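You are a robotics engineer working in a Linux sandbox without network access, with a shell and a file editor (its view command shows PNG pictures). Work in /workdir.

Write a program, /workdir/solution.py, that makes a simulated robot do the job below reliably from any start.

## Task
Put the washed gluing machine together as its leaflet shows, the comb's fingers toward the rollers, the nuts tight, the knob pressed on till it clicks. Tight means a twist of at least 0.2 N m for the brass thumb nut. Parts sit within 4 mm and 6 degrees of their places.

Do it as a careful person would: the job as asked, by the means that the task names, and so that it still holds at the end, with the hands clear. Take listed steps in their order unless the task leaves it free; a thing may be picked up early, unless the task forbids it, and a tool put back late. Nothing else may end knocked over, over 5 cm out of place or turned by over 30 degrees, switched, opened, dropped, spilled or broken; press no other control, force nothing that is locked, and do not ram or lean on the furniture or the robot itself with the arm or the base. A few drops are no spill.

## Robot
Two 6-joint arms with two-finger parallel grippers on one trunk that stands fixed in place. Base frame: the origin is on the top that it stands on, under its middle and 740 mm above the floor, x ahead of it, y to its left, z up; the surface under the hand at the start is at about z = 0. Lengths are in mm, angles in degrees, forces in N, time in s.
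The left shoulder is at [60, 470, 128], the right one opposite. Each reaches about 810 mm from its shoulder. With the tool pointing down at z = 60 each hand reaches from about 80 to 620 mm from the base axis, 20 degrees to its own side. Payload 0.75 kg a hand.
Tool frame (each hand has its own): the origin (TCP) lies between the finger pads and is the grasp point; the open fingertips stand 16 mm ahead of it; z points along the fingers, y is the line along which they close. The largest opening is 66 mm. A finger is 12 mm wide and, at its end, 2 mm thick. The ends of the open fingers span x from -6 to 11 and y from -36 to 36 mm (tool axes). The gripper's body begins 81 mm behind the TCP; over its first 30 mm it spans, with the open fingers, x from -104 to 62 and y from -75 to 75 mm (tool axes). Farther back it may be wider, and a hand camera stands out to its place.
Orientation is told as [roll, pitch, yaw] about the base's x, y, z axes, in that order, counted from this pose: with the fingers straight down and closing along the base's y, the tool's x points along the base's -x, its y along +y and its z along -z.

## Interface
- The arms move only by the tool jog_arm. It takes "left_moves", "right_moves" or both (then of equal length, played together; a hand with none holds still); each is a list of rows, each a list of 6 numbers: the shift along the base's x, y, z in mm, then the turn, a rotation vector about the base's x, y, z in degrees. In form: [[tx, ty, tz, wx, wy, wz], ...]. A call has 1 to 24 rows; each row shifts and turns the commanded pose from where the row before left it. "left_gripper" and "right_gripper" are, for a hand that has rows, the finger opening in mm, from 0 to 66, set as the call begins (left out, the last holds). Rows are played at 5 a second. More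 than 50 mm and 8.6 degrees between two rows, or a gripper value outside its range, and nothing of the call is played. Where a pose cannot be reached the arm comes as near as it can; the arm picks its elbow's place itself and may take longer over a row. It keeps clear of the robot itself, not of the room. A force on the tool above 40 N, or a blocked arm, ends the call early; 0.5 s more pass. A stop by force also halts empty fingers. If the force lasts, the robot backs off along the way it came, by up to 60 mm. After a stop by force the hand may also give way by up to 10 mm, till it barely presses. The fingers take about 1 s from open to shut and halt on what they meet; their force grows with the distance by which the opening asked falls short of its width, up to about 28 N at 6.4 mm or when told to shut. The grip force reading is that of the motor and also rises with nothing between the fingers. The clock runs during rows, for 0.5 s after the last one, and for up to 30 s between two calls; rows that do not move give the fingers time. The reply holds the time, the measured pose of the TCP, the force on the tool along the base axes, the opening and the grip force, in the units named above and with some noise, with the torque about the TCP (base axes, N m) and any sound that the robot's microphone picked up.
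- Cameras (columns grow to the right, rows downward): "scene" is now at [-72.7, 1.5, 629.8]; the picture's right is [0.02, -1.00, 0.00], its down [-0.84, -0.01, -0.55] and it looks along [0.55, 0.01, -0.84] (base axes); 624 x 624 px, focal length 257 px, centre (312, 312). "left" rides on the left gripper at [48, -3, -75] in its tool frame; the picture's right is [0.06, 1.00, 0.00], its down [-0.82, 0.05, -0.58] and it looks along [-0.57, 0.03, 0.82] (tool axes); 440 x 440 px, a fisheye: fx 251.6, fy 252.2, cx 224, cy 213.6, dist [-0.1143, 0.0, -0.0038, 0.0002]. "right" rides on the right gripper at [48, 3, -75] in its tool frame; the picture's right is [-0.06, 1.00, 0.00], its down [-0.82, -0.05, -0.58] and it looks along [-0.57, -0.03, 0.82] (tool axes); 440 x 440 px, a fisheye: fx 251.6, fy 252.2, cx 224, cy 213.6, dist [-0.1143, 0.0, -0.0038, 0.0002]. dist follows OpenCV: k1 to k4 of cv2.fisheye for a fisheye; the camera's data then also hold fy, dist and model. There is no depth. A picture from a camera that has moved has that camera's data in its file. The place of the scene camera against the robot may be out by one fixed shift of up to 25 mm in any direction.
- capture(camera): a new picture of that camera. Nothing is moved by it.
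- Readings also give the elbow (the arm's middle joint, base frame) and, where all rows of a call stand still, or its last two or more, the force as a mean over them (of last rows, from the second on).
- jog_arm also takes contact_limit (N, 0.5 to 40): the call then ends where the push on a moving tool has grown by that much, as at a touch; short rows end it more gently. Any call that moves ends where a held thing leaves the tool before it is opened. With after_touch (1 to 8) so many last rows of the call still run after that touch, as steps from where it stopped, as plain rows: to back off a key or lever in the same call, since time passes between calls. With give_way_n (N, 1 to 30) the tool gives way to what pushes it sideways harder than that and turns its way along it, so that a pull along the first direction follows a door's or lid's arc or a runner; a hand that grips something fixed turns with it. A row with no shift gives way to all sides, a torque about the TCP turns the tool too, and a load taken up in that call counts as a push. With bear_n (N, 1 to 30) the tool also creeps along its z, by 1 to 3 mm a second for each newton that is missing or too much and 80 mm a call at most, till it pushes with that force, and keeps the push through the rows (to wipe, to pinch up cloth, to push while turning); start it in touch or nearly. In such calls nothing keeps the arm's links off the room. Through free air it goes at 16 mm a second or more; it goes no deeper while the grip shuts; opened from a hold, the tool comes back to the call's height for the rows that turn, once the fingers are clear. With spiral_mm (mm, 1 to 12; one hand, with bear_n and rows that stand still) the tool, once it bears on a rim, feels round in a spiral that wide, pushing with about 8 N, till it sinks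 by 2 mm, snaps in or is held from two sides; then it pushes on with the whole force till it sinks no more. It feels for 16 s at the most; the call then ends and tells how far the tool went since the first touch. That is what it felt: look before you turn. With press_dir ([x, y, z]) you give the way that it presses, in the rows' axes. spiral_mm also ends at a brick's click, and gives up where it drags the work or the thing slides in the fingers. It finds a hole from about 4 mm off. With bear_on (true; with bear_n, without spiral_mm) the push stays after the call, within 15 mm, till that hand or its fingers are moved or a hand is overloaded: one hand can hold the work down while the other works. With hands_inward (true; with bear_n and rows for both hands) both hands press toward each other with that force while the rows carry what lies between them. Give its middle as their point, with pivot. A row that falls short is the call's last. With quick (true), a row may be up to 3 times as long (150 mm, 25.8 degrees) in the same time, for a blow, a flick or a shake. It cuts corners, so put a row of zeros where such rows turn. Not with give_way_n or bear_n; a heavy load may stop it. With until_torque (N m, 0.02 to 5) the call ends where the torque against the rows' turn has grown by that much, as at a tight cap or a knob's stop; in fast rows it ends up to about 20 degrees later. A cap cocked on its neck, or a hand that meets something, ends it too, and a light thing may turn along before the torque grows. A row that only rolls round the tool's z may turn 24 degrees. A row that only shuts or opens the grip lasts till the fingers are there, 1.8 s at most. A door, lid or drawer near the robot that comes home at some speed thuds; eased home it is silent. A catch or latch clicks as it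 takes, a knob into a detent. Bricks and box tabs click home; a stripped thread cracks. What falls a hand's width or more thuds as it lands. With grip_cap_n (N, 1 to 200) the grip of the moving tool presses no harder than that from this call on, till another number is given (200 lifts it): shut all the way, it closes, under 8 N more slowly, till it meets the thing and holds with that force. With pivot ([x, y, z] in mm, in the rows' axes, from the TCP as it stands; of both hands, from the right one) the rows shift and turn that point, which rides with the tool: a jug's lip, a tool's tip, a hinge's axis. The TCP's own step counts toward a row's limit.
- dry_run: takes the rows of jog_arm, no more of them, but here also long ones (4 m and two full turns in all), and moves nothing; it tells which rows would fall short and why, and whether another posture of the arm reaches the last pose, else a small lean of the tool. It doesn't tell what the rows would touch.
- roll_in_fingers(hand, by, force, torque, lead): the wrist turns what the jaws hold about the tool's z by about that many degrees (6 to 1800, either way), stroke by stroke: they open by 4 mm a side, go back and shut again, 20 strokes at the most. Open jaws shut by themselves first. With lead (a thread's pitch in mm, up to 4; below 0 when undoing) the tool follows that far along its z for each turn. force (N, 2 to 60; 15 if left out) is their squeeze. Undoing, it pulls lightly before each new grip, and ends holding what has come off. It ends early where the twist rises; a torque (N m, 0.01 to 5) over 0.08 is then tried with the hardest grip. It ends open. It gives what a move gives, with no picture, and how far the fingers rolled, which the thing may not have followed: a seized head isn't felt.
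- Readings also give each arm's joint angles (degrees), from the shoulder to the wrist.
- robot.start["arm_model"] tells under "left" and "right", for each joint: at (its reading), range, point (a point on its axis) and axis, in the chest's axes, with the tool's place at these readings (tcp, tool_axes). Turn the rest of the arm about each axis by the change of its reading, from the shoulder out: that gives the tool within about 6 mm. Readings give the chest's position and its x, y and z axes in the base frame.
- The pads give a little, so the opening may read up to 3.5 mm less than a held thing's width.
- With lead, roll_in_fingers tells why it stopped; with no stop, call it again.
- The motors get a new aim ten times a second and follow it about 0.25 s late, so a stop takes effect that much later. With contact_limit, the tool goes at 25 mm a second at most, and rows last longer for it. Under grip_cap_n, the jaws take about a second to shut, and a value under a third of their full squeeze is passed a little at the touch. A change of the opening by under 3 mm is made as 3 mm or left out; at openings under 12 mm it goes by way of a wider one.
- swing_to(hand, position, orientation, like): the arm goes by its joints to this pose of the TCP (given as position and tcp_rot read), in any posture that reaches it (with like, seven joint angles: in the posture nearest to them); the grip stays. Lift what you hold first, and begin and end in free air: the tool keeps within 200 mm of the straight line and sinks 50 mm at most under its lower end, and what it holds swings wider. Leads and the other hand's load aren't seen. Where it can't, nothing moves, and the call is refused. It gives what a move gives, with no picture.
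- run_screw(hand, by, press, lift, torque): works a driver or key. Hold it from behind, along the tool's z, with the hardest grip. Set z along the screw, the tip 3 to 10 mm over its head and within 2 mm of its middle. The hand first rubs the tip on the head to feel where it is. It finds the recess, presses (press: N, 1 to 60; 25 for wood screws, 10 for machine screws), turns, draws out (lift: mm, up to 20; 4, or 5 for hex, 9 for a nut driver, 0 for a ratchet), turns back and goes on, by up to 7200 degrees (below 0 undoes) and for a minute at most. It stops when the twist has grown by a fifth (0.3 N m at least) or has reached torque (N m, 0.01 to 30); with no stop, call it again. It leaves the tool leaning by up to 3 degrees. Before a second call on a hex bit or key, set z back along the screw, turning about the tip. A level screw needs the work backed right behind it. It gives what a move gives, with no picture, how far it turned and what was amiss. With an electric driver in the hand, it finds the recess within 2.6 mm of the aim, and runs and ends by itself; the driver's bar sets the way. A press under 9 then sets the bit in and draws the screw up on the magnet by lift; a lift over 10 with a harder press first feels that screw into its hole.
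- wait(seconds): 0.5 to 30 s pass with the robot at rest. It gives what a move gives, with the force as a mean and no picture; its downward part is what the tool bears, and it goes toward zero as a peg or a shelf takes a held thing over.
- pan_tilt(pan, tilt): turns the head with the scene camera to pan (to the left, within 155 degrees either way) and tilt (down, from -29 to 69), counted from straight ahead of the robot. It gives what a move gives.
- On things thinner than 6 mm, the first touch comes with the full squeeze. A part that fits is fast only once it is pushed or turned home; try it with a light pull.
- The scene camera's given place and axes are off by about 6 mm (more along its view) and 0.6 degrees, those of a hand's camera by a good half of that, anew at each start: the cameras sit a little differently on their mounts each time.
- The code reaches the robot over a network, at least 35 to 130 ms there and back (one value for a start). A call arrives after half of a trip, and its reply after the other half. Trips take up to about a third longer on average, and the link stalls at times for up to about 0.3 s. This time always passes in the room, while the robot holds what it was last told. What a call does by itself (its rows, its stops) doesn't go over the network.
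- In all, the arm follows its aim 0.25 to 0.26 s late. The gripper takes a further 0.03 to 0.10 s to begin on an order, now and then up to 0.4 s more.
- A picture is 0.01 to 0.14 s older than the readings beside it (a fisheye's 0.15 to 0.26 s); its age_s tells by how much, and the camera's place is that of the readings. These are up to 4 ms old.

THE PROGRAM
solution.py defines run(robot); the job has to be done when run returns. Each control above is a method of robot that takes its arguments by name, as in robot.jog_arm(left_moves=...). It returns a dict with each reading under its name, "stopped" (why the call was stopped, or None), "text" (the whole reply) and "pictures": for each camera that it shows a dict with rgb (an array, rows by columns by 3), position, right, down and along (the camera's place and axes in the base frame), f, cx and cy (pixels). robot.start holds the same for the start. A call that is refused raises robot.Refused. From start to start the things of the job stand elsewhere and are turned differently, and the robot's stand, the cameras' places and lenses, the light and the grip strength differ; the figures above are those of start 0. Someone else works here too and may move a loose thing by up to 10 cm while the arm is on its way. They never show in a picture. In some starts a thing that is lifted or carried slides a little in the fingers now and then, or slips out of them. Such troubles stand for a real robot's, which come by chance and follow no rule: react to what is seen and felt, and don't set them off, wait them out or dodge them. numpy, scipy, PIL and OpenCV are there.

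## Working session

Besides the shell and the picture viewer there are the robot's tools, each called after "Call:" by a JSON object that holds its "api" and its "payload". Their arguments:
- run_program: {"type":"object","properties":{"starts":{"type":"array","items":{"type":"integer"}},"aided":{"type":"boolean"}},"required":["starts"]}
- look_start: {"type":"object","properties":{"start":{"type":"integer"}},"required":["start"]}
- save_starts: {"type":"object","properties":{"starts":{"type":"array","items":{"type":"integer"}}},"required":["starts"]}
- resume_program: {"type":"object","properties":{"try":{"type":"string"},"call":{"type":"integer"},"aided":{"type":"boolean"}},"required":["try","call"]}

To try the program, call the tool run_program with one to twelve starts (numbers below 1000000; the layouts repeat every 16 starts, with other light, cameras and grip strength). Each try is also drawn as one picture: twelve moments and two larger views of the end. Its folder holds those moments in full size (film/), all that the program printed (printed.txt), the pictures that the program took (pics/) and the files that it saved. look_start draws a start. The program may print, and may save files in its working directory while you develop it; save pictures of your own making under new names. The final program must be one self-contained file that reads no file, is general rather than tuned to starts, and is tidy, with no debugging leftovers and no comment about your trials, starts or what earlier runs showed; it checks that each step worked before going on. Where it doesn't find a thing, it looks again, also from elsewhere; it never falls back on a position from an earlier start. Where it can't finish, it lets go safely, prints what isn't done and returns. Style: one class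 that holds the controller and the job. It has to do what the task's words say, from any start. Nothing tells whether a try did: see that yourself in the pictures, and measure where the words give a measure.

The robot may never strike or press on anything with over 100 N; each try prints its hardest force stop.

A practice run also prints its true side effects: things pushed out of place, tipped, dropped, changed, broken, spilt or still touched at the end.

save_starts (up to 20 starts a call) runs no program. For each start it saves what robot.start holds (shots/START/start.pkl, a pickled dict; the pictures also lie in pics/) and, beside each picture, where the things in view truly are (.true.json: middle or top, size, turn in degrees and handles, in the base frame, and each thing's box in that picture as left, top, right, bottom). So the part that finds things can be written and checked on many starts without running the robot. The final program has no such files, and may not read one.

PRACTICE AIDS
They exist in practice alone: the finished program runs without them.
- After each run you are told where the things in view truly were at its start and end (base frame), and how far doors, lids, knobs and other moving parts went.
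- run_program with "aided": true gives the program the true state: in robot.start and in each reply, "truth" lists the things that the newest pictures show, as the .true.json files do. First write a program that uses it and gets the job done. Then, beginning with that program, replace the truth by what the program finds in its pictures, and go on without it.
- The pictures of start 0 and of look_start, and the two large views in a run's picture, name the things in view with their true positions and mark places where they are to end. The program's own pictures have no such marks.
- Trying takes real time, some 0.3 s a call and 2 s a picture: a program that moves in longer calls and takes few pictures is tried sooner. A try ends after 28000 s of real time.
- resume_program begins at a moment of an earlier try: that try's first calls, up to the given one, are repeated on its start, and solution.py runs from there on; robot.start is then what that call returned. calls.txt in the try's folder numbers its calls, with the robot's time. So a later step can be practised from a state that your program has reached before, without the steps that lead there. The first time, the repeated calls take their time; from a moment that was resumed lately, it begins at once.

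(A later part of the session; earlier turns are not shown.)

```bash
cd /workdir; cat src/50_control.py
```

```text
class Assembler:
    """The controller of both arms and the job that they do."""

    def __init__(self, robot):
        self.robot, self.reading = robot, robot.start
        self.arms = [Record(hand=hand, span=slice(3 + 18 * k, 21 + 18 * k), held=None, grasp=None, width=54,
                            slack=np.zeros(6), trim=np.zeros(6), parked=False)
                     for k, hand in enumerate(("right", "left"))]
        # What is unknown: the frame's x, y and yaw, then for each arm its joints' offsets, their
        # give under weight and its camera's place.
        self.errors = np.zeros(39)
        self.doubt = np.diag(np.square(np.r_[25, 25, 3, np.tile(
            (1, 1, 1, 3, 3, 3.5, 0, .3, .3, .4, .4, 0, .5, .5, .9, .3, .3, .3), 2)]))
        self.loose, self.fitted, self.failures, self.tried, self.fallen = [], [], [], [], set()
        self.seen, self.bare, self.pale, self.clutter = np.zeros((4, *MAP_SIZE), bool)
        self.walls, self.worker, self.focus, self.clicked = None, None, np.zeros(3), False
        for arm in self.arms:
            arm.aim = self.motors(arm)
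            arm.given = inverse(forward(arm.hand, arm.aim)) @ make_view(robot.start["pictures"][arm.hand]).pose

    # ------------------------------------------------------------------ where the arms are

    def motors(self, arm):
        read = self.reading
        return joints(arm.hand, pose(*read[arm.hand + "_position"], *read[arm.hand + "_tcp_rot"]) @ DOWN)

    def angles(self, arm):
        return flexed(self.motors(arm), self.errors[arm.span]) + arm.trim

    def tool(self, arm):
        return forward(arm.hand, self.angles(arm))

    def gap(self, arm):
        return self.reading[arm.hand + "_finger_gap"]

    def by_distance(self, point):
        return sorted(self.arms, key=lambda arm: norm(point - SHOULDERS[arm.hand]))

    def machine(self, errors=None):
        x, y, yaw = (self.errors if errors is None else errors)[:3]
        return pose(x, y, yaw=yaw)

    # ------------------------------------------------------------------ moving

    def play(self, arm, aims, gap=None, halts=(), **options):
        """Send the arm's motors through these joint aims, one to a row.  Any stop but the halts is a setback."""
        aims = [confined(aim, AIM_RANGE) for aim in aims]
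        if np.abs(np.diff([arm.aim] + aims, axis=0)).max() > 40:
            raise Setback(f"the {arm.hand} arm is at the end of its reach")
        if gap is not None:
            options[arm.hand + "_gripper"] = float(np.clip(gap, 0, 66))
        arm.parked = False
        while aims:
            batch = [arm.aim]
            while aims and len(batch) + len(more := list(in_rows(arm.hand, batch[-1], aims[0]))) <= 25:
                batch, aims = batch + more, aims[1:]
            rows = [between(forward(arm.hand, a), forward(arm.hand, b)).tolist() for a, b in zip(batch, batch[1:])]
            try:
                self.reading = self.robot.jog_arm(**{arm.hand + "_moves": rows}, **options)
            except self.robot.Refused as refusal:
                raise Setback(f"a move was refused: {refusal}") from refusal
            for aim in batch[1:]:
                arm.aim, arm.slack = aim, np.clip(arm.slack + aim - arm.aim, -FRICTION, FRICTION)
            self.note('TEXT', arm.aim - self.motors(arm), [t for t in self.reading["text"].split('\n') if 'row' in t or 'measured' in t]) if ('measured' in self.reading["text"] or 'out of reach' in self.reading["text"]) and not self.reading["stopped"] or np.abs(arm.aim - self.motors(arm)).max() > 6 and not self.reading["stopped"] else None
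            stopped = self.reading["stopped"] or ""
            self.clicked |= any(sound in str(self.reading.get("heard")) for sound in ("click", "snap"))
            self.note('SOUND', self.reading.get("heard")) if self.reading.get("heard") else None
            self.note('STOP', stopped[:90]) if stopped and 'torque' not in stopped else None
            if stopped or any(word in self.reading["text"] for word in ("pose is now the measured", "out of reach")):
                self.anchor(arm)
            if arm.held and gap is None and ("left the tool" in stopped or self.gap(arm) < 0.9 * arm.width - 4):
                kind, arm.held, self.focus = arm.held, None, self.carried(arm)[:3, 3]
                self.fallen.add(kind.name)
                raise Setback(f"the {kind.name} slipped out of the {arm.hand} hand")
            if "meet the robot's body" in self.reading["text"]:
                stopped = "it would meet the robot's body"
            if stopped and not any(halt in stopped for halt in halts):
                raise Setback(f"the {arm.hand} arm was halted: {stopped}")

    def anchor(self, arm):
        """After a stop the robot takes the measured pose for its command."""
        arm.aim, arm.slack = self.motors(arm), np.zeros(6)

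    def follow(self, arm, path, pace=30, rest=1, **options):
        """From free air, move through true joint angles at a pace in mm to a row, allowing for friction."""
        path = np.array([self.angles(arm), *path])
        dense = np.vstack([np.linspace(a, b, 12) for a, b in zip(path, path[1:])])
        tools = [forward(arm.hand, q) for q in dense]
        steps = np.array([between(a, b) for a, b in zip(tools, tools[1:])])
        effort = np.maximum(norm(steps[:, :3]) / pace, norm(steps[:, 3:]) / 6.5)
        effort = np.r_[0, np.cumsum(np.maximum(effort, np.abs(np.diff(dense, axis=0)).max(1) / 9))]
        count = int(effort[-1]) + 1 + 2 * (effort[-1] > 1.5)
        speed = np.minimum(np.minimum(np.arange(count), np.arange(count)[::-1]) / 3 + 1 / 3, 1)
        aims, last, slack = [], path[0], arm.slack
        for done in np.cumsum(speed) / speed.sum() * effort[-1]:
            q = np.array([np.interp(done, effort, column) for column in dense.T])
            last, slack = q, np.clip(slack + 4 * (q - last), -FRICTION, FRICTION)
            aims.append(q - path[0] + arm.aim - arm.slack + slack)
        self.play(arm, aims + aims[-1:] * rest, **options)

    def glide(self, arm, goal, pace=12, **options):
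        """Move the tool along a straight line."""
        start = self.tool(arm)
        step = between(start, goal)
        shares = np.linspace(0, 1, int(norm(step[:3]) / 15) + 2)[1:]
        self.follow(arm, [joints(arm.hand, moved(start, step * share)) for share in shares], pace, **options)

    def trace(self, arm, offsets, **options):
        """Take the command, unturned, through these offsets from where it is."""
        command = forward(arm.hand, arm.aim)
        self.play(arm, [joints(arm.hand, rigid(command[:3, :3], command[:3, 3] + offset))
                        for offset in offsets], **options)

    def shift(self, arm, offset, pace=5, **options):
        count = int(norm(offset) / pace) + 1
        self.trace(arm, np.outer(np.arange(1, count + 1) / count, offset), **options)

    def line_up(self, arm, goal, point, back, within=0.6):
        """Bring a point of the tool to where a pose has it, ready to go on straight against 'back'.

        Each try comes in by the same loop, which takes up the joints' slack in the same way, so
        that what it misses by can be made good in the next.
        """
        out = unit((goal[:3, 3] - SHOULDERS[arm.hand]) * (1, 1, 0))
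        aside = 6 * np.cross(Z, out) - 7 * out
        loop = np.outer((12, 12, 12, 12, 8, 4, 0), back) + np.outer((0, 1, 1, 0, 0, 0, 0), aside)
        for attempt in range(5):
            miss = carry(goal, point) - carry(self.tool(arm), point)
            turn = between(self.tool(arm), goal)[3:]
            if attempt and norm(np.cross(miss, back)) < within + 0.1 * attempt and abs(miss @ back) < 2.5:
                break
            if norm(miss) > 25:
                raise Setback(f"the {arm.hand} arm does not get to where it is sent")
            command = forward(arm.hand, arm.aim)
            if attempt == 1 and norm(turn) > 0.7:
                swing = carry(moved(command, np.r_[0, 0, 0, turn]), point) - carry(command, point)
                command = moved(command, np.r_[-swing, turn])
            self.play(arm, [joints(arm.hand, moved(command, np.r_[miss + offset, 0, 0, 0])) for offset in loop])
        self.note('line_up', attempt, miss, turn)

    def roll(self, arm, angle, pace=22, **options):
        """Turn the last joint alone, to this angle."""
        turn = angle - arm.aim[5]
        self.play(arm, list(np.linspace(arm.aim, np.r_[arm.aim[:5], angle], int(abs(turn) / pace) + 2)[1:]), **options)

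    def fingers(self, arm, gap, **options):
        self.play(arm, [arm.aim] * 2, gap, **options)

    # ------------------------------------------------------------------ keeping clear

    def standing(self):
        """Shapes and poses of the frame and of what has been fitted to it."""
        return [(FRAME, self.machine())] + [(part.kind.shape, self.machine() @ part.seat) for part in self.fitted]

    def terrain(self, skip=None):
        """Height maps of all that stands on the table: with a tight, a fair and a wide margin."""
        heights = np.float32(14 * cv2.morphologyEx(np.uint8(self.clutter), cv2.MORPH_OPEN, np.ones((9, 9))))
        for shape, place in self.standing() + [(p.kind.shape, p.pose) for p in self.loose if p is not skip]:
            stamp(heights, shape, place)
        tight, fair, wide = (cv2.dilate(heights, disc(margin)) for margin in (2, 6, 12))
        bare = cv2.morphologyEx(np.uint8(self.bare), cv2.MORPH_CLOSE, np.ones((15, 15)))
        bare[:, int(self.machine()[1, 3] + SPAN - 40 - MAP_CORNER[1]):] = 0
        space = cv2.distanceTransform(np.uint8(bare & (heights == 0) & (self.walls > 70)), cv2.DIST_L2, 5)
        return Record(tight=tight, fair=fair, wide=wide, walls=self.walls, space=space, tried=self.tried)

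    def clearance(self, points):
        """How far these points are above what stands near them."""
        return (points[:, 2] - below(self.terrain().wide, points)).min()

    def body(self, arm, gap=None):
        """Points of the gripper and of what it holds, in tool axes."""
        points = hand_points(self.gap(arm) if gap is None else gap)
        if arm.held:
            points = np.vstack((points, carry(arm.grasp, arm.held.cloud)))
        return points

    def find_way(self, arm, goal, gap=None):
        """A path of joint angles through free air to a pose, over whatever lies in between; or None."""
        def raised(q, height, radii=(0, 600)):
            tool = forward(arm.hand, q)
            tool = lifted(tool, max(height - carry(tool, points)[:, 2].min() - TIP[2], 0))
            *out, up = tool[:3, 3] - HAND * tool[:3, 2] - SHOULDERS[arm.hand]
            radius = min(np.clip(norm(out), *radii), math.sqrt(max(598 ** 2 - up ** 2, 1)))
            tool[:2, 3] += np.array(out) * (radius / norm(out) - 1)
            return confined(joints(arm.hand, tool), JOINT_RANGE)

        def rooms(path, heights):
            return np.array([room(arm.hand, q, points, heights, terrain.walls) for a, b in zip(path, path[1:])
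                             for q in np.linspace(a, b, int(np.abs(b - a).max() / 1.5) + 2)])

        terrain = self.terrain()
        points = np.vstack([self.body(arm, g) for g in {self.gap(arm), self.gap(arm) if gap is None else gap}])
        start, end = self.angles(arm), joints(arm.hand, goal)
        ends = [rooms((q, q), terrain.wide)[0] for q in (start, end)]
        best = np.inf, None
        for swing, share, radii, height in itertools.product(
                (0, 0.3), (1, 0.35), ((0, 600), (300, 460), (370, 370), (290, 290)), (0, 100, 170, 210, 260)):
            ahead = swing * (end - start) * (1, 0, 0, 0, 0, 1)
            path = [start, raised(start, share * height), raised(start + ahead, height, radii),
                    raised(end - ahead, height, radii), raised(end, share * height), end]
            lack = np.maximum(18 - rooms(path, terrain.wide), 0)
            if (cost := lack @ lack + height / 2) < best[0]:
                margins = rooms(path, terrain.tight)
                if margins.min() >= min(0, margins[0] - 3):
                    best = cost, path[1:]
            if best[1] and lack.max() <= max(18 - min(ends), 0) < 12:
                break
        return best[1]

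    def travel(self, arm, goal, gap=None, path=None):
        """Take the tool to a pose, with the other arm out of the way."""
        for other in self.arms:
            if other is not arm and goal is not PARKED[arm.hand]:
                self.park(other)
        path = path or self.find_way(arm, goal, gap)
        if path is None:
            raise Setback(f"no free way for the {arm.hand} arm")
        self.follow(arm, path, 24 if arm.held else 34, rest=2, gap=gap)
        arm.trim = np.zeros(6)

    def park(self, arm):
        if not arm.parked:
            self.travel(arm, PARKED[arm.hand])
            arm.parked = True

    # ------------------------------------------------------------------ looking

    def camera(self, arm, errors, motors):
        mount = arm.mount @ twist(errors[arm.span][12:])
        return forward(arm.hand, flexed(motors, errors[arm.span])) @ mount

    def look(self, arm, lost=False):
        """A hand camera's view.  Where the frame shows in it, it also teaches the calibration."""
        mount = arm.mount @ twist(self.errors[arm.span][12:])
        view = make_view(self.robot.capture(camera=arm.hand)["pictures"][arm.hand], (mount, self.gap(arm)), arm.mat)
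        motors = joints(arm.hand, view.pose @ inverse(arm.given))
        view.pose = self.camera(arm, self.errors, motors)
        view.motors = motors  #dev
        others = self.standing()[1:] + [(part.kind.shape, part.pose) for part in self.loose]
        if arm.held:
            others.append((arm.held.shape, view.pose @ inverse(mount) @ arm.grasp))

        def apparent(errors):
            return view.pose @ inverse(self.camera(arm, errors, motors)) @ self.machine(errors)

        machine = self.machine()
        slopes = np.zeros((6, len(self.errors)))
        for k in np.r_[0:3, arm.span]:
            slopes[:, k] = between(machine, apparent(self.errors + 0.01 * np.eye(len(self.errors))[k])) / 0.01
        jitter = slopes[:, arm.span][:, 12:] * (0.5, 0.5, 0.5, 0.12, 0.12, 0.12)
        doubt = slopes @ self.doubt @ slopes.T + jitter @ jitter.T
        fit = fit_edges(view, FRAME, machine, doubt, others, (9, 6, 4, 2.5))
        if lost and fit.score < 0.6:
            fit = find_frame(view, machine, doubt)
        view.fit = fit  #dev
        view.sees_frame = fit.length > 60 and fit.score > 0.45
        if view.sees_frame:
            gain = self.doubt @ slopes.T @ np.linalg.inv(doubt)
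            left = np.linalg.inv(fit.information / 2 + np.linalg.inv(doubt))
            self.errors = self.errors + gain @ between(machine, fit.pose)
            self.doubt = self.doubt - gain @ (doubt - left) @ gain.T
            view.pose = self.machine() @ inverse(fit.pose) @ view.pose
        view.machine = self.machine()
        view.tool = view.pose @ inverse(arm.mount @ twist(self.errors[arm.span][12:]))
        arm.trim = joints(arm.hand, view.tool) - flexed(motors, self.errors[arm.span])
        return view

    def look_at(self, arm, point, distance, yaw=0, pitch=0, lost=False):
        """View a point from about this distance, with the hand turned as nearly so as can be."""
        terrain, points = self.terrain(), self.body(arm, 66)
        sight = arm.mount[:3, 3] + distance * spin(1, -13)[:, 2]
        out = point - SHOULDERS[arm.hand]
        lean = np.r_[unit(out[:2]) @ spin(2, -90)[:2, :2].T, 0]
        for tilt, turn in sorted(itertools.product((0, 12, 24, 36, 48, -12, -24, -36), range(-180, 180, 30)),
                                 key=lambda pair: abs(pair[0]) + abs(pair[1]) / 3):
            tool = twist(np.r_[0, 0, 0, lean * tilt]) @ pose(pitch=pitch, yaw=yaw + turn) @ DOWN
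            tool[:3, 3] = point - tool[:3, :3] @ sight
            q = joints(arm.hand, tool)
            if in_range(q) and room(arm.hand, q, points, terrain.wide, terrain.walls) > 20:
                path = self.find_way(arm, tool, 66)
                if path is not None:
                    self.travel(arm, tool, 66, path)
                    return self.look(arm, lost)
        return None

    def chart(self, view, parts=None):
        """Note where a view shows the bare table, walls, and things other than these parts."""
        rows, columns = np.indices(np.array(MAP_SIZE) // 2) * 2 + 0.5
        points = np.stack((rows + MAP_CORNER[0], columns + MAP_CORNER[1], 0 * rows), -1)
        places, slant = project(view, points), norm(points - view.pose[:3, 3]) / view.pose[2, 3]

        def charted(mask, most=2.2):
            return np.kron(sample(mask, places) & (slant < most), np.ones((2, 2), bool))

        green = np.any([view.free & False] + blobs(view.tints == MAT, 400), 0)
        self.seen |= charted(view.tints > BURNT)
        self.bare |= charted(green)
        self.pale |= charted(np.isin(view.tints, (PALE, DIM)))
        self.walls = wall_distance(self.pale & ~self.bare | ~self.seen, self.bare, self.machine())
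        if parts is not None:
            known = np.any([silhouette(view, shape, place, 4) for shape, place in self.standing() + parts], 0)
            self.clutter &= ~charted(view.tints == MAT)
            self.clutter |= charted((view.tints > MAT) & ~known, 1.25)

    def scan(self, view, centre, radius, kinds=KINDS):
        """Bring the list of loose parts up to date round a place.  Gives what this view shows there."""
        def rank(part):
            return (part.quality - 0.7) * part.shown * math.sqrt(part.scale)

        middle_y = self.machine()[1, 3]
        view.walled = below(self.walls, on_level(view, np.indices(view.free.shape[::-1]).T, 0)) < 0
        known = [part for part in self.loose if norm(part.pose[:2, 3] - centre[:2]) < radius]
        fits = [fit for fit in find_parts(view, kinds, centre, radius, self.standing(), self.fallen, known)
                if on_table(carry(fit.pose, fit.kind.cloud), self.walls) and fit.pose[1, 3] < middle_y + SPAN]
        news = list(fits)
        for part in list(self.loose):
            now = judge(view, part.kind, Record(pose=part.pose, score=0, length=0))
            rivals = [fit for fit in news if clash(fit, now, self.fallen) or fit.kind is part.kind
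                      and norm(fit.pose[:3, 3] - part.pose[:3, 3]) < 0.5 * min(fit.kind.plan) + 10]
            gone = now.shown > 0.7 and now.inner < -0.35 and norm(part.pose[:2, 3] - centre[:2]) < radius
            if gone or any(rank(fit) > 0.8 * rank(part) for fit in rivals):
                self.loose = [other for other in self.loose if other is not part]
            else:
                news = [fit for fit in news if not any(fit is rival for rival in rivals)]
        self.loose += news
        self.chart(view, [(part.kind.shape, part.pose) for part in self.loose + fits])
        return fits

    def survey(self, distance=290, yaw=0, kinds=KINDS):
        """Look the table over for loose parts."""
        middle_y = self.machine()[1, 3]
        ticks = np.arange(0, 640, 30), np.arange(-600, middle_y + SPAN - 20, 30), 10.
        spots = np.stack(np.meshgrid(*ticks), -1).reshape(-1, 3)
        inward = np.abs(carry(inverse(self.machine()), spots)[:, :2]) - (60, 110)
        spots = spots[[on_table(spot[None], self.walls) for spot in spots] & (inward > 0).any(1)]
        for arm in self.arms[::-1]:
            while True:
                mine = spots[(spots[:, 1] > middle_y + 60) == (arm.hand == "left")]
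                crowd = (np.abs(mine[:, None] - spots) < (0.3 * distance, 0.5 * distance, 1)).all(2).sum(1)
                if not len(mine) or crowd.max() < 3:
                    break
                point = mine[crowd.argmax()]
                view = self.look_at(arm, point, distance, yaw)
                done = norm(spots - point) < 50
                if view:
                    self.scan(view, point, 0.75 * distance, kinds)
                    glare = np.any([~view.free] + blobs(view.tints == BURNT, 2500), 0)
                    clear = cv2.erode(np.uint8(~glare), disc(18)) & view.open
                    done |= (norm(spots - point) < 0.7 * distance) & (sample(clear, project(view, spots)) > 0)
                spots = spots[~done]

    def spot_frame(self):
        """Find the frame with the head's camera, turning the head if it isn't in sight."""
        picture = self.robot.start["pictures"]["scene"]
        for pan, tilt in ((0, 50), (25, 55), (-25, 55), (0, 35), (0, 65)):
            view = make_view(picture)
            for red in blobs(cv2.dilate(np.uint8(view.tints == RED), disc(2)), 500)[:1]:
                guess = pose(*on_level(view, middle(red), 25)[:2])
                fit = find_frame(view, guess, spread((20, 20, 20, 1.5, 1.5, 6)))
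                self.note('FRAME', fit.score, fit.length)
                if fit.score > 0.3:
                    self.errors[:2] = self.focus[:2] = fit.pose[:2, 3]
                    view.pose = self.machine() @ inverse(fit.pose) @ view.pose
                    return self.chart(view)
            self.robot.pan_tilt(pan=pan, tilt=tilt)
            picture = self.robot.capture(camera="scene")["pictures"]["scene"]
        raise Setback("the machine's frame is not seen")

    def get_bearings(self):
        """Find the frame and the free table, calibrate both arms on the frame, and look for the parts."""
        for arm in self.arms:
            view = make_view(self.robot.start["pictures"][arm.hand])
            arm.mat = view.mat
            arm.mount = fit_fingers(view, arm.given, self.robot.start[arm.hand + "_finger_gap"])
        if self.walls is None:
            self.spot_frame()
        for arm, side in zip(self.arms, (-1, 1)):
            sightings = 0
            for distance, yaw, pitch, y in ((320, 0, 0, 30), (300, -70, -15, 20), (250, 30, 0, 80), (330, -60, -35, 0)):
                point = carry(self.machine(), np.array((0, side * y, 20)))
                if view := self.look_at(arm, point, distance, side * yaw, pitch, lost=True):
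                    self.chart(view)
                    sightings += view.sees_frame
            if sightings < 2:
                raise Setback(f"the {arm.hand} hand does not see the frame")
        self.survey()
```

```bash
cd /workdir; cat src/40_table.py src/45_plan.py
```

```text
# ---------------------------------------------------------------------------------- the table

MAP_CORNER, MAP_SIZE = np.array((-320, -900)), (1150, 1750)  # maps have one cell per mm
SPAN = 440  # how far to the left of the frame its parts may lie
PARKED = {"left": pose(350, 440, 280) @ DOWN, "right": pose(340, -400, 280) @ DOWN}


def cells(points):
    """Map pixels (column, row) under world points."""
    return (points[..., :2] - MAP_CORNER)[..., ::-1]


def below(heights, points):
    rows, columns = np.clip(points[..., :2] - MAP_CORNER + 0.5, 0, np.subtract(MAP_SIZE, 1)).astype(int).T
    return heights[rows, columns].T


def stamp(heights, shape, place):
    """Raise a height map to the top of a shape."""
    for piece in shape.pieces:
        points = carry(place, piece)
        low = np.maximum(cells(points).min(0).astype(int) - 1, 0)
        high = cells(points).max(0).astype(int) + 3
        patch = heights[low[1]:high[1], low[0]:high[0]]
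        if patch.size:
            mask = fill(patch.shape, [cells(points) - low])
            patch[mask] = np.maximum(patch[mask], points[:, 2].max())


def wall_distance(unknown, bare, machine):
    """Map of the distance to what is tall: the leaflet, the walls, the mast and all that lies unseen.

    Beside the robot's own body, where the cameras see little, the walls are taken to run straight on.
    """
    own = np.zeros(MAP_SIZE, np.uint8)
    cv2.circle(own, cells(machine[:3, 3]).astype(int), 170, 1, -1)
    unknown = cv2.morphologyEx(np.uint8(unknown), cv2.MORPH_CLOSE, np.ones((61, 61)))
    unknown[bare | (own > 0)] = 0
    unknown[:210 - MAP_CORNER[0]] = unknown[210 - MAP_CORNER[0]]
    unknown = cv2.morphologyEx(unknown, cv2.MORPH_OPEN, np.ones((41, 41)))
    labels = cv2.connectedComponents(unknown)[1]
    tall = np.uint8(np.isin(labels, np.r_[labels[-1], labels[:, 0], labels[:, -1]]) & (unknown > 0))
    cv2.line(tall, cells(np.zeros(2)).astype(int), cells(np.array((-90, 0))).astype(int), 1, 50)
    return sum(sign * cv2.distanceTransform(mask, cv2.DIST_L2, 5) for sign, mask in ((1, 1 - tall), (-1, tall)))


def on_table(points, walls):
    """Whether a part with these points can be one of ours: off the walls and off the robot's feet."""
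    middle = points.mean(0)[:2]
    return bool(below(walls, middle) > 12 and middle[0] > -30 and norm(middle) > 55
                and all(norm(middle - foot[:2]) > 115 for foot in SHOULDERS.values()))


def room(hand, q, points, heights, walls):
    """How far an arm, and these points of its tool, keep from the heights, the walls and its foot."""
    elbow, wrist, tool = limbs(hand, q)
    corners = carry(pose(*SHOULDERS[hand], yaw=q[0]), 300 * spin(1, q[1] - 11.3)[:, 2] + UPPER_CORNERS)
    points = carry(tool, points)
    return min((points[:, 2] - below(heights, points)).min(),
               below(walls, np.vstack((points, corners))).min() - 10,
               below(walls, np.linspace(elbow, wrist, 5)).min() - 32,
               norm(points[:, :2] - SHOULDERS[hand][:2]).min() - 85)


# ---------------------------------------------------------------------------------- grasps

DETOUR = 14  # the cost of setting a part down on its way


def holds(kind):
    """Every way to hold a kind of part: its pose in the tool, its width there, what speaks against it,
    and how far the hand has to draw back for its fingertips to be clear."""
    if kind.holds is None:
        kind.holds = []
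        pad = NUT_PAD if kind is NUT else TIP
        for way, side, angle in itertools.product(kind.grips, SIDES, range(0, 360, 9)):
            along = twist(np.r_[0, 0, 0, way.closing * angle])[:3, :3] @ (X if way.closing[2] else -Z)
            axes = np.column_stack((np.cross(side * way.closing, along), side * way.closing, along))
            tool = rigid(axes, way.point + way.bite * along - axes @ pad)
            if not inside(kind.shape, carry(tool, hand_points(way.width + 6))).any():
                points = carry(inverse(tool), kind.shape.points) - TIP
                depths = -points[(np.abs(points[:, 0]) < 8) & (np.abs(points[:, 1]) > way.width / 2 - 2), 2]
                kind.holds.append(Record(grasp=inverse(tool), width=way.width, cost=way.cost,
                                         clear=min(depths.max(initial=11) + 5, 34)))
    return kind.holds


def backed(tool, distance):
    return tool @ pose(z=-distance)


def righted(kind, place):
    """The pose in which a part is gripped: the closing fingers turn a leaning comb part way upright."""
    lean = math.degrees(math.atan2(-place[2, 0], place[2, 2]))
    if kind is not COMB or abs(lean) > 65:
        return place
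    return place @ pose(z=4, pitch=-np.clip(lean, -22, 22)) @ pose(z=-4)


def stance_cost(hand, tool, gap, site):
    """How poor a tool pose is for taking or leaving a part, with its way in; infinite if it is barred."""
    points, terrain, way = hand_points(gap), site.terrain, [joints(hand, tool)]
    if not in_range(way[0]) or room(hand, way[0], points, terrain.tight, terrain.walls) < 1.5:
        return np.inf
    way += [joints(hand, backed(tool, distance)) for distance in (6, 14, 26, 50)]
    gate, hover = (joints(hand, lifted(tool, height)) for height in site.heights)
    if not all(map(in_range, way + [hover])):
        return np.inf
    if room(hand, joints(hand, lifted(tool, -site.sink)), HAND_BODY, terrain.tight, terrain.walls) < 1.5:
        return np.inf
    cost = lean_cost(tool) + crowding(hand, way[0]) + max(45 - gate[2], 0) ** 2 / 40 + (gate[5] / site.twist) ** 2
    cost += 8 * sum(np.allclose(other[:3], tool[:3], 0, (0.6, 0.6, 0.3, 20)) for other in terrain.tried)
    cost += max(10 - room(hand, hover, points, terrain.tight, terrain.walls), 0) / 2
    for heights, penalty in ((terrain.wide, 1), (terrain.fair, 4), (terrain.tight, np.inf)):
        least = min(room(hand, q, points, heights, terrain.walls) for q in way)
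        if least > 1.5:
            return cost + max(5 - least, 0) / 2
        cost += penalty
    return cost


def crowding(hand, q):
    """What speaks against a posture that brings the hand near the mast or folds it back toward its shoulder."""
    tool = forward(hand, q)
    if norm(carry(tool, HAND_BODY)[:, :2]).min() < 58:
        return np.inf
    return max(q[2] + q[4] - 195, 0) / 2 + max(176 - norm(backed(tool, 105)[:2, 3] - SHOULDERS[hand][:2]), 0) / 2


def lean_cost(tool):
    return (1 + tool[2, 2]) * 30 + tool[2, 1] ** 2 * 40


def make_site(kind, place, spare, terrain, lean=(0, 57), heights=(0, 60), sink=0):
    """A pose in which a part may be taken or left, with this much spare opening and lean of the tool.

    The hand has to work at two heights above it too, and its body needs room to sink so far.
    """
    place = lifted(place, max(-carry(place, kind.cloud)[:, 2].min(), 0))
    places = np.array([place @ turn for turn in kind.turns])
    most, least = np.cos(np.radians(lean))
    tools = [sorted((tool for tool in places @ inverse(hold.grasp) if least < -tool[2, 2] <= most + 1e-6),
                    key=lean_cost) for hold in holds(kind)]
    return Record(kind=kind, place=place, spare=spare, terrain=terrain, heights=heights, sink=sink, tools=tools,
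                  twist=40 if kind is NUT and lean[1] < 10 else 200, known={},
                  bounds=np.array([lean_cost(options[0]) if options else np.inf for options in tools]))


def best_stance(site, hand, k):
    """Cost and tool pose of the best way for a hand to be at a site in one of the holds."""
    if (hand, k) not in site.known:
        best, gap = (np.inf, None), min(holds(site.kind)[k].width + site.spare, 66)
        for tool in site.tools[k]:
            if lean_cost(tool) < best[0] - 0.01:
                best = min(best, (stance_cost(hand, tool, gap, site), tool), key=lambda pair: pair[0])
        site.known[hand, k] = best
    return site.known[hand, k]


def plan_move(start, end, limit=np.inf):
    """The best way to carry a part from one site to another without letting go; its cost may be infinite."""
    best = Record(cost=limit, hand=None)
    bounds = start.bounds + end.bounds + [hold.cost for hold in holds(start.kind)]
    for k, hand in itertools.product(np.argsort(bounds), SHOULDERS):
        if bounds[k] >= best.cost:
            break
        hold, (first, pick) = holds(start.kind)[k], best_stance(start, hand, k)
        if hold.cost + first + end.bounds[k] < best.cost:
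            second, place = best_stance(end, hand, k)
            if (cost := hold.cost + first + second) < best.cost:
                best = Record(cost=cost, hand=hand, hold=hold, pick=pick, place=place @ hold.grasp, end=end)
    return best if best.hand else Record(cost=np.inf)


def stopovers(start, rest):
    """Sites on the bare table for a part in this rest: between the arms, and near where it lies."""
    kind, terrain = start.kind, start.terrain
    spots = np.stack(np.meshgrid(np.arange(100, 560, 10), np.arange(-450, 450, 10)), -1).reshape(-1, 2)
    size = max(kind.plan) / 2
    spare = below(terrain.space, spots) - min(size, 25)
    usable = (spare > 14) & (below(terrain.walls, spots) > size + 70)
    reach = np.max([norm(spots - shoulder[:2]) for shoulder in SHOULDERS.values()], 0)
    for costs in [reach] * 4 + [norm(spots - start.place[:2, 3]) / 2] * 3:
        spot = spots[np.where(usable, costs - 3 * np.minimum(spare, size + 25), np.inf).argmin()]
        if not usable.any():
            break
        usable &= norm(spots - spot) > 60
        for yaw in (0,) if kind.axis and abs(rest[2, kind.axis]) > 0.9 else range(0, 360, 30):
            place = pose(*spot, yaw=yaw) @ rest
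            if below(terrain.space, carry(place, kind.cloud)).min() > 14:
                yield make_site(kind, place, 12, terrain)


def plan_direct(start, goal):
    """The move straight to a seat.  Only the comb shows which way round it is while it lies on its side."""
    upright = start.kind is COMB or tilt(start.kind, start.place, goal.place) < 60
    return plan_move(start, goal) if upright else Record(cost=np.inf)


def plan_route(start, goal):
    """The first move of the best way to a goal: straight there, or by a stop on the table."""
    def off(place):
        return tilt(start.kind, place, goal.place)

    best = plan_direct(start, goal)
    for rest in sorted(start.kind.stands, key=off):
        if best.cost <= DETOUR + 10 or off(rest) > max(off(start.place) - 20, 6):
            break
        for site in stopovers(start, rest):
            onward = plan_move(site, goal, best.cost - DETOUR).cost if off(rest) < 6 else 1.6 * off(rest)
            first = plan_move(start, site, best.cost - DETOUR - onward) if onward < best.cost else best
            if first.cost + DETOUR + onward < best.cost:
                best, best.cost = first, first.cost + DETOUR + onward
    return best


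def plan_shunt(start, goal):
    """The move of a part that lies hemmed in to a place from which there is a way to its goal."""
    rest = min(start.kind.stands + start.kind.falls, key=lambda rest: tilt(start.kind, start.place, rest))
    sites = sorted(stopovers(start, rest), key=lambda site: -below(start.terrain.walls, site.place[:3, 3]) // 60)
    moves = (move for site in sites if (move := plan_move(start, site)).cost < np.inf)
    return next((move for move in itertools.islice(moves, 12) if plan_route(move.end, goal).cost < np.inf),
                Record(cost=np.inf))


def plan_return(hand, kind, grasp, gap, home):
    """Where to leave a part that is held so: at the site it came from if the hand can, else on the table."""
    for site in itertools.chain([home], *(stopovers(home, rest) for rest in kind.stands)):
        tools = [site.place @ turn @ inverse(grasp) for turn in kind.turns]
        cost, tool = min(((stance_cost(hand, tool, gap, site), tool) for tool in tools if tool[2, 2] < -0.5),
                         key=lambda pair: pair[0], default=(np.inf, None))
        if cost < np.inf:
            return tool @ grasp
    return home.place


def nearest(kind, place, like):
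    """Of the poses that leave a part just as it lies, the one turned most like another."""
    place = min((place @ turn for turn in kind.turns), key=lambda other: norm(between(other, like)[3:]))
    if kind.axis is not None:
        place = place @ rigid(spin(kind.axis, between(place, like)[3:] @ place[:3, kind.axis]))
    return place


def gap_between(kind, first, second):
    """The farthest that a point of a part moves from one pose to another."""
    return norm(carry(first, kind.cloud) - carry(second, kind.cloud)).max()
```

```bash
cd /workdir; wc -l runs/046_start1007/calls.txt; grep -n -i "left the tool\|thud\|limit" runs/046_start1007/calls.txt | cut -c1-260 | tail -40; head -3 runs/046_start1007/calls.txt | cut -c1-300
```

```text
1445 runs/046_start1007/calls.txt
1 6.0 s jog_arm
2 8.2 s jog_arm
3 8.2 s capture
```

View /workdir/runs/046_start1007/film.png

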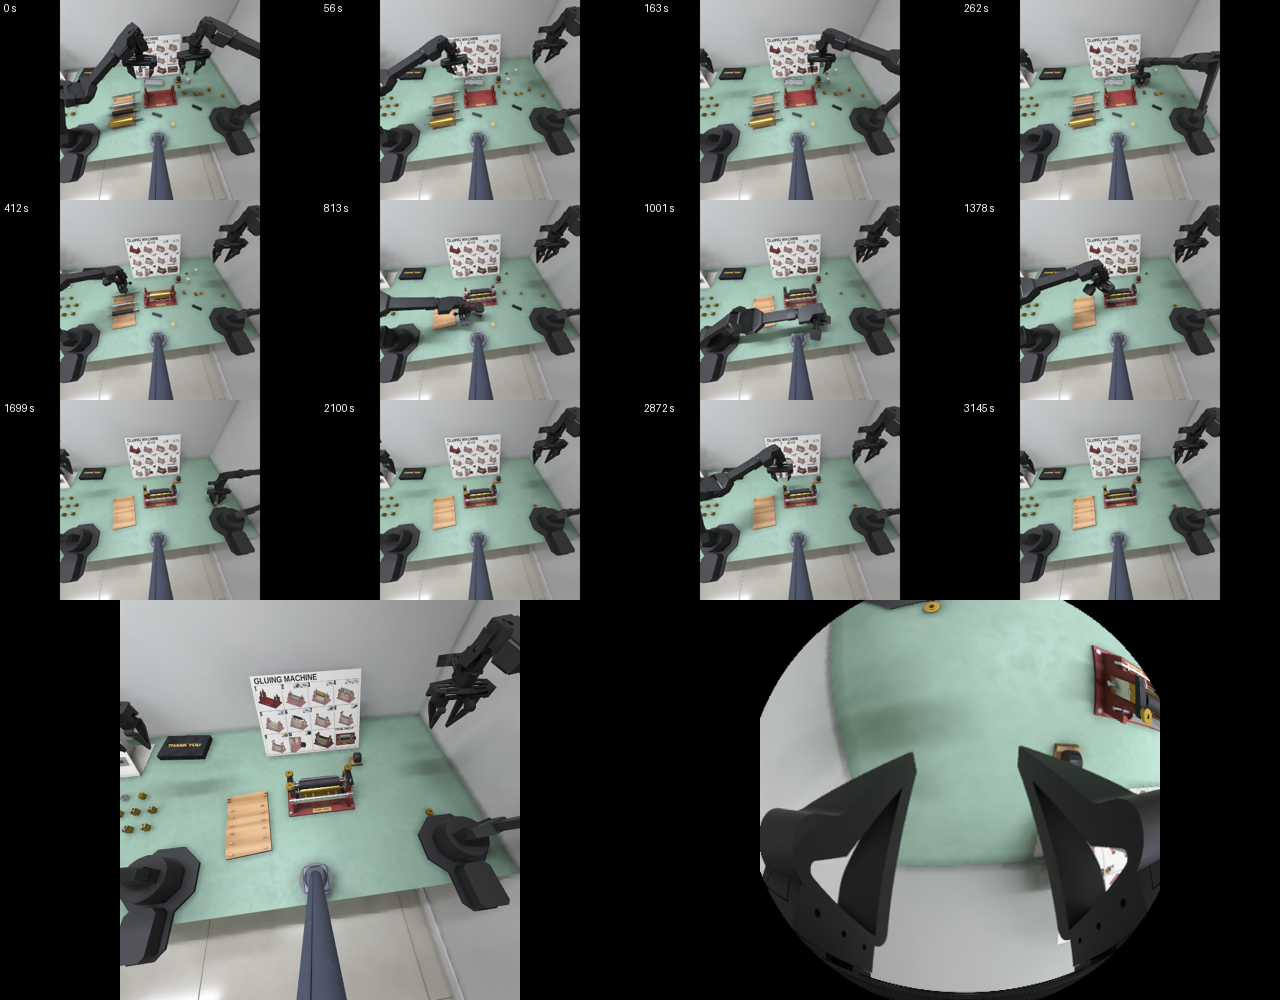

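```bash
cd /workdir; cat dev/harness.py dev/e_job.py dev/e_res.py dev/e_drop.py dev/build.sh; tail -5 runs/046_start1007/calls.txt; ls shots | head -30; df -h /workdir | tail -1
```

```text
# ======================= dev harness =======================
import pickle, time, os, sys, re
np.set_printoptions(precision=2,suppress=True,linewidth=170,floatmode='fixed')
cv2.setNumThreads(0)
def guarded(robot,body):
    import traceback
    a=Dev(robot)
    try: body(a)
    except Exception as e:
        a.say('EXC',repr(e)[:300],[f'{f.name}:{f.lineno}' for f in traceback.extract_tb(e.__traceback__)][2:])
    finally: a.save()
class Dev(Assembler):
    def __init__(s,robot):
        s.log=[]; s.tag=''; s.t0=time.process_time(); s.w0=time.time()
        class R:
            start=robot.start; n=0; Refused=robot.Refused
            def __getattr__(r,name):
                f=getattr(robot,name)
                def g(**kw):
                    out=f(**kw); r.n+=1
                    if name=='capture': s.last=out; s.pic=out['pictures'][kw['camera']]
                    return out
                return g
        r=R()
        if 'left_position' not in r.start or 'left' not in r.start.get('pictures',{}) or 'scene' not in r.start['pictures']:
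            r.start=dict(robot.wait(seconds=0.5)); r.start['pictures']={h:robot.capture(camera=h)['pictures'][h] for h in ('left','right')}; r.n=3
        super().__init__(r)
    def say(s,*a): print(f'[{s.robot.n} {s.reading["time_s"]:.0f}s cpu{time.process_time()-s.t0:.0f}]',*a,flush=True)
    def look(s,arm,*a,**k):
        v=super().look(arm,*a,**k)
        with open('pics.pkl','ab') as f: pickle.dump(s.pic,f)
        s.log.append(dict(pose=v.pose,free=np.packbits(v.free),hand=arm.hand,tool=v.tool,gap=s.gap(arm),motors=v.motors,machine=s.machine(),tag=s.tag,n=s.robot.n,
            things=[(t.kind.name,t.pose.copy()) for t in s.loose],fitted=[(t.kind.name,t.seat) for t in s.fitted],held=(arm.held.name,arm.grasp.copy()) if arm.held else None,fit=(v.fit.score,v.fit.length),truth=s.last.get('truth'),fallen=set(s.fallen)))
        if s.verbose: s.say('look',len(s.log)-1,arm.hand,'frame %.2f %d'%(v.fit.score,v.fit.length),'trim',arm.trim)
        return v
    verbose=False
    def scan(s,v,c,r,*a):
        F=super().scan(v,c,r,*a); s.log[-1].update(centre=c,radius=r,found=[(f.kind.name,f.pose.copy(),f.quality) for f in F]); return F
    def census(s): return ' '.join('%s%s(%.0f,%.0f,%.1f)'%(t.kind.name[:3],'v' if t.pose[2,2]<-.5 else '',*t.pose[:2,3],t.quality) for t in sorted(s.loose,key=lambda t:t.kind.name))
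    def count(s): return ' '.join('%s:%d'%(k.name[:4],n) for k in KINDS for n in [sum(t.kind is k for t in s.loose)] if n!=k.count) or 'complete'
    def save(s): pickle.dump(dict(log=s.log,errors=s.errors,doubt=s.doubt,bare=np.packbits(s.bare),pale=np.packbits(s.pale),seen=np.packbits(s.seen),clutter=np.packbits(s.clutter),loose=[(t.kind.name,t.pose,t.quality,t.scale,t.shown) for t in s.loose],mounts=[getattr(a,'mount',None) for a in s.arms]),open('log.pkl','wb'))
    quiet=False
    def note(s,*a):
        with open('notes.txt','a') as f: print(f'[{s.robot.n} {s.reading["time_s"]:.0f}s L{len(s.log)-1}]',*[round(float(x),2) if isinstance(x,(float,np.floating)) else x for x in a],file=f)
    STATE=('errors','doubt','loose','fitted','seen','bare','pale','clutter','arms','failures','tried','fallen','focus')
    def dump(s,path):
        class P(pickle.Pickler):
            def persistent_id(p,o): return o.name if any(o is k for k in KINDS) else next((i for i,t in enumerate(STEPS) if t is o),None)
        for t in s.loose: t.mask=None
        d={k:getattr(s,k) for k in s.STATE}; d['worker']=s.worker.hand if s.worker else None
        for k in ('seen','bare','pale','clutter'): d[k]=np.packbits(d[k])
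        with open(path,'wb') as f: P(f).dump(d)
    def restore(s,path,arms=False):
        class U(pickle.Unpickler):
            def persistent_load(p,n): return STEPS[n] if isinstance(n,int) else next(k for k in KINDS if k.name==n)
        d=U(open(path,'rb')).load()
        for k in ('seen','bare','pale','clutter'): d[k]=np.unpackbits(d[k])[:MAP_SIZE[0]*MAP_SIZE[1]].reshape(MAP_SIZE)>0
        for new,old in zip(s.arms,d.pop('arms')):
            for k in (old.__dict__ if arms else ('mount','mat','given')): setattr(new,k,getattr(old,k))
        s.tried=[]; s.__dict__.update(d); s.worker=next((a for a in s.arms if getattr(a,'hand',0)==d.get('worker')),None); s.walls=wall_distance(s.pale&~s.bare|~s.seen,s.bare,s.machine())
    def prepare(s):
        S=os.getcwd().split('start')[-1]; path=f'/workdir/cache/{S}.pkl'
        if os.path.exists(path): s.restore(path)
        else:
            s.get_bearings(); s.survey(); s.dump(path)
    def watch(s,arm,*a):
        v=super().watch(arm,*a); s.log[-1]['grasp']=arm.grasp; return v
    def where(s,e):
        import traceback
        return ' '.join(f'{f.name}:{f.lineno}' for f in traceback.extract_tb(e.__traceback__)[2:])
    def get_bearings(s):
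        if s.walls is not None and s.loose: return
        S=os.getcwd().split('start')[-1]; path=f'/workdir/cache/{S}.pkl'
        if s.cached and os.path.exists(path): s.restore(path)
        else: super().get_bearings(); s.dump(path)
        s.say(s.count(),s.machine()[:2,3].round()); s.note('CENSUS',s.census())
    cached=False
    def do(s,k):
        s.tag=STEPS[k].kind.name; s.note('=====',k,s.tag)
        super().do(k); s.dump(f'ck{k+1}.pkl'); s.note('DONE',k+1,'call',s.robot.n,'wall',int(time.time()-s.w0))
    def persist(s,action,kind=None):
        if getattr(action,'args',None) and action.args[0]<s.first: return True
        if getattr(action,'args',None) and action.args[0]>=s.last_step: return True
        return super().persist(action,kind)
    first=0; last_step=99
    drop_in=None
    def play(s,arm,aims,gap=None,*a,**k):
        """dev: let the part fall after so many rows of carrying"""
        if s.drop_in is None or not arm.held or gap is not None: return super().play(arm,aims,gap,*a,**k)
        if s.drop_in>=len(aims): s.drop_in-=len(aims); return super().play(arm,aims,gap,*a,**k)
        n,s.drop_in=s.drop_in,None
        super().play(arm,list(aims[:n+1]),None,*a,**k)
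        kind,arm.held,s.focus=arm.held,None,s.carried(arm)[:3,3]
        super().play(arm,list(aims[n+1:n+3]) or [arm.aim],min(arm.width+20,66),halts=("",))
        s.fallen.add(kind.name); s.note('DROPPED',kind.name,s.focus)
        raise Setback(f"the {kind.name} was let fall")
def body(a):
    undone=a.assemble()
    import resource
    a.say('undone',undone,'wall',int(time.time()-a.w0),'MB',resource.getrusage(resource.RUSAGE_SELF).ru_maxrss//1000)
def run(robot): guarded(robot,body)
def body(a):
    src,k=open('/workdir/dev/resume.txt').read().split()[:2]; last=int(open('/workdir/dev/resume.txt').read().split()[2])
    a.restore(f'/workdir/runs/{src}/ck{k}.pkl',arms=True); a.first=int(k); a.last_step=last
    for arm in a.arms: arm.parked=False
    undone=a.assemble()
    a.say('undone',undone,'wall',int(time.time()-a.w0))
def run(robot): guarded(robot,body)
def body(a):
    S=int(os.getcwd().split('start')[-1]); rng=np.random.default_rng(S)
    a.persist(a.get_bearings)
    order=[NUT,CAP,BEARING,NUT,SPACER,COMB,KNOB,NUT,CAP,BEARING,[BRASS,STEEL,RUBBER][S%3],NUT,[BRASS,STEEL,RUBBER][(S+1)%3],PAN]
    base=a.candidates
    for kind in order:
        if a.reading['time_s']>2300: break
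        step=[t for t in STEPS if t.kind is kind]; step=step[rng.integers(len(step))]
        a.tag=kind.name; a.fallen=set(); a.note('=====',kind.name)
        mine=base(kind)
        if not mine: a.note('RESULT',kind.name,'none'); continue
        target=mine[rng.integers(len(mine))]; others=[p.pose[:3,3].copy() for p in mine if p is not target]
        a.candidates=lambda k: sorted((p for p in a.loose if p.kind is k and all(norm(p.pose[:3,3]-o)>15 for o in others)),key=a.trust,reverse=True)[:1]
        a.drop_in=int(rng.integers(5,8) if rng.random()<0.35 else rng.integers(8,36)); t0=a.reading['time_s']; a.tries=0
        def act():
            a.tries+=1
            if a.tries>6: return
            arm=a.fetch(step); a.check_hold(arm)
            if a.drop_in is not None:
                a.approach(arm,step); a.drop_in=0; a.shift(arm,Z)
            a.note('HELD',len(a.log)-1)
            home=make_site(kind,lifted(rigid(arm.origin[:3,:3],arm.origin[:3,3]),0),6,a.terrain())
            a.set_down(arm,plan_return(arm.hand,kind,arm.grasp,arm.width+6,home))
        ok=a.persist(act,kind) and a.tries<=6
        a.drop_in=None; a.note('RESULT',kind.name,ok,'tries',a.tries,'time',int(a.reading['time_s']-t0)); a.save()
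        if not ok: a.persist(a.free_hands)
    a.say('wall',int(time.time()-a.w0))
def run(robot): guarded(robot,body)
#!/bin/bash
# build.sh exp.py : solution.py = sources + dev harness + experiment ; no argument: the final program
cd /workdir
if [ -z "$1" ]; then cat src/[0-9]*.py | grep -vE '^\s*self\.note\(|#dev$' > solution.py; else cat src/[0-9]*.py dev/harness.py dev/$1 > solution.py; fi
python -c "import ast;ast.parse(open('solution.py').read())"; wc -l solution.py
1441 3136.8 s jog_arm
1442 3139.0 s jog_arm
1443 3140.2 s jog_arm
1444 3141.7 s jog_arm
1445 3145.0 s jog_arm
0
1
10
11
12
13
14
15
2
3
31
32
33
34
35
36
37
38
39
4
40
41
42
43
44
45
46
47
48
49
/dev/vda        252G  4.1G   78G   5% /
```

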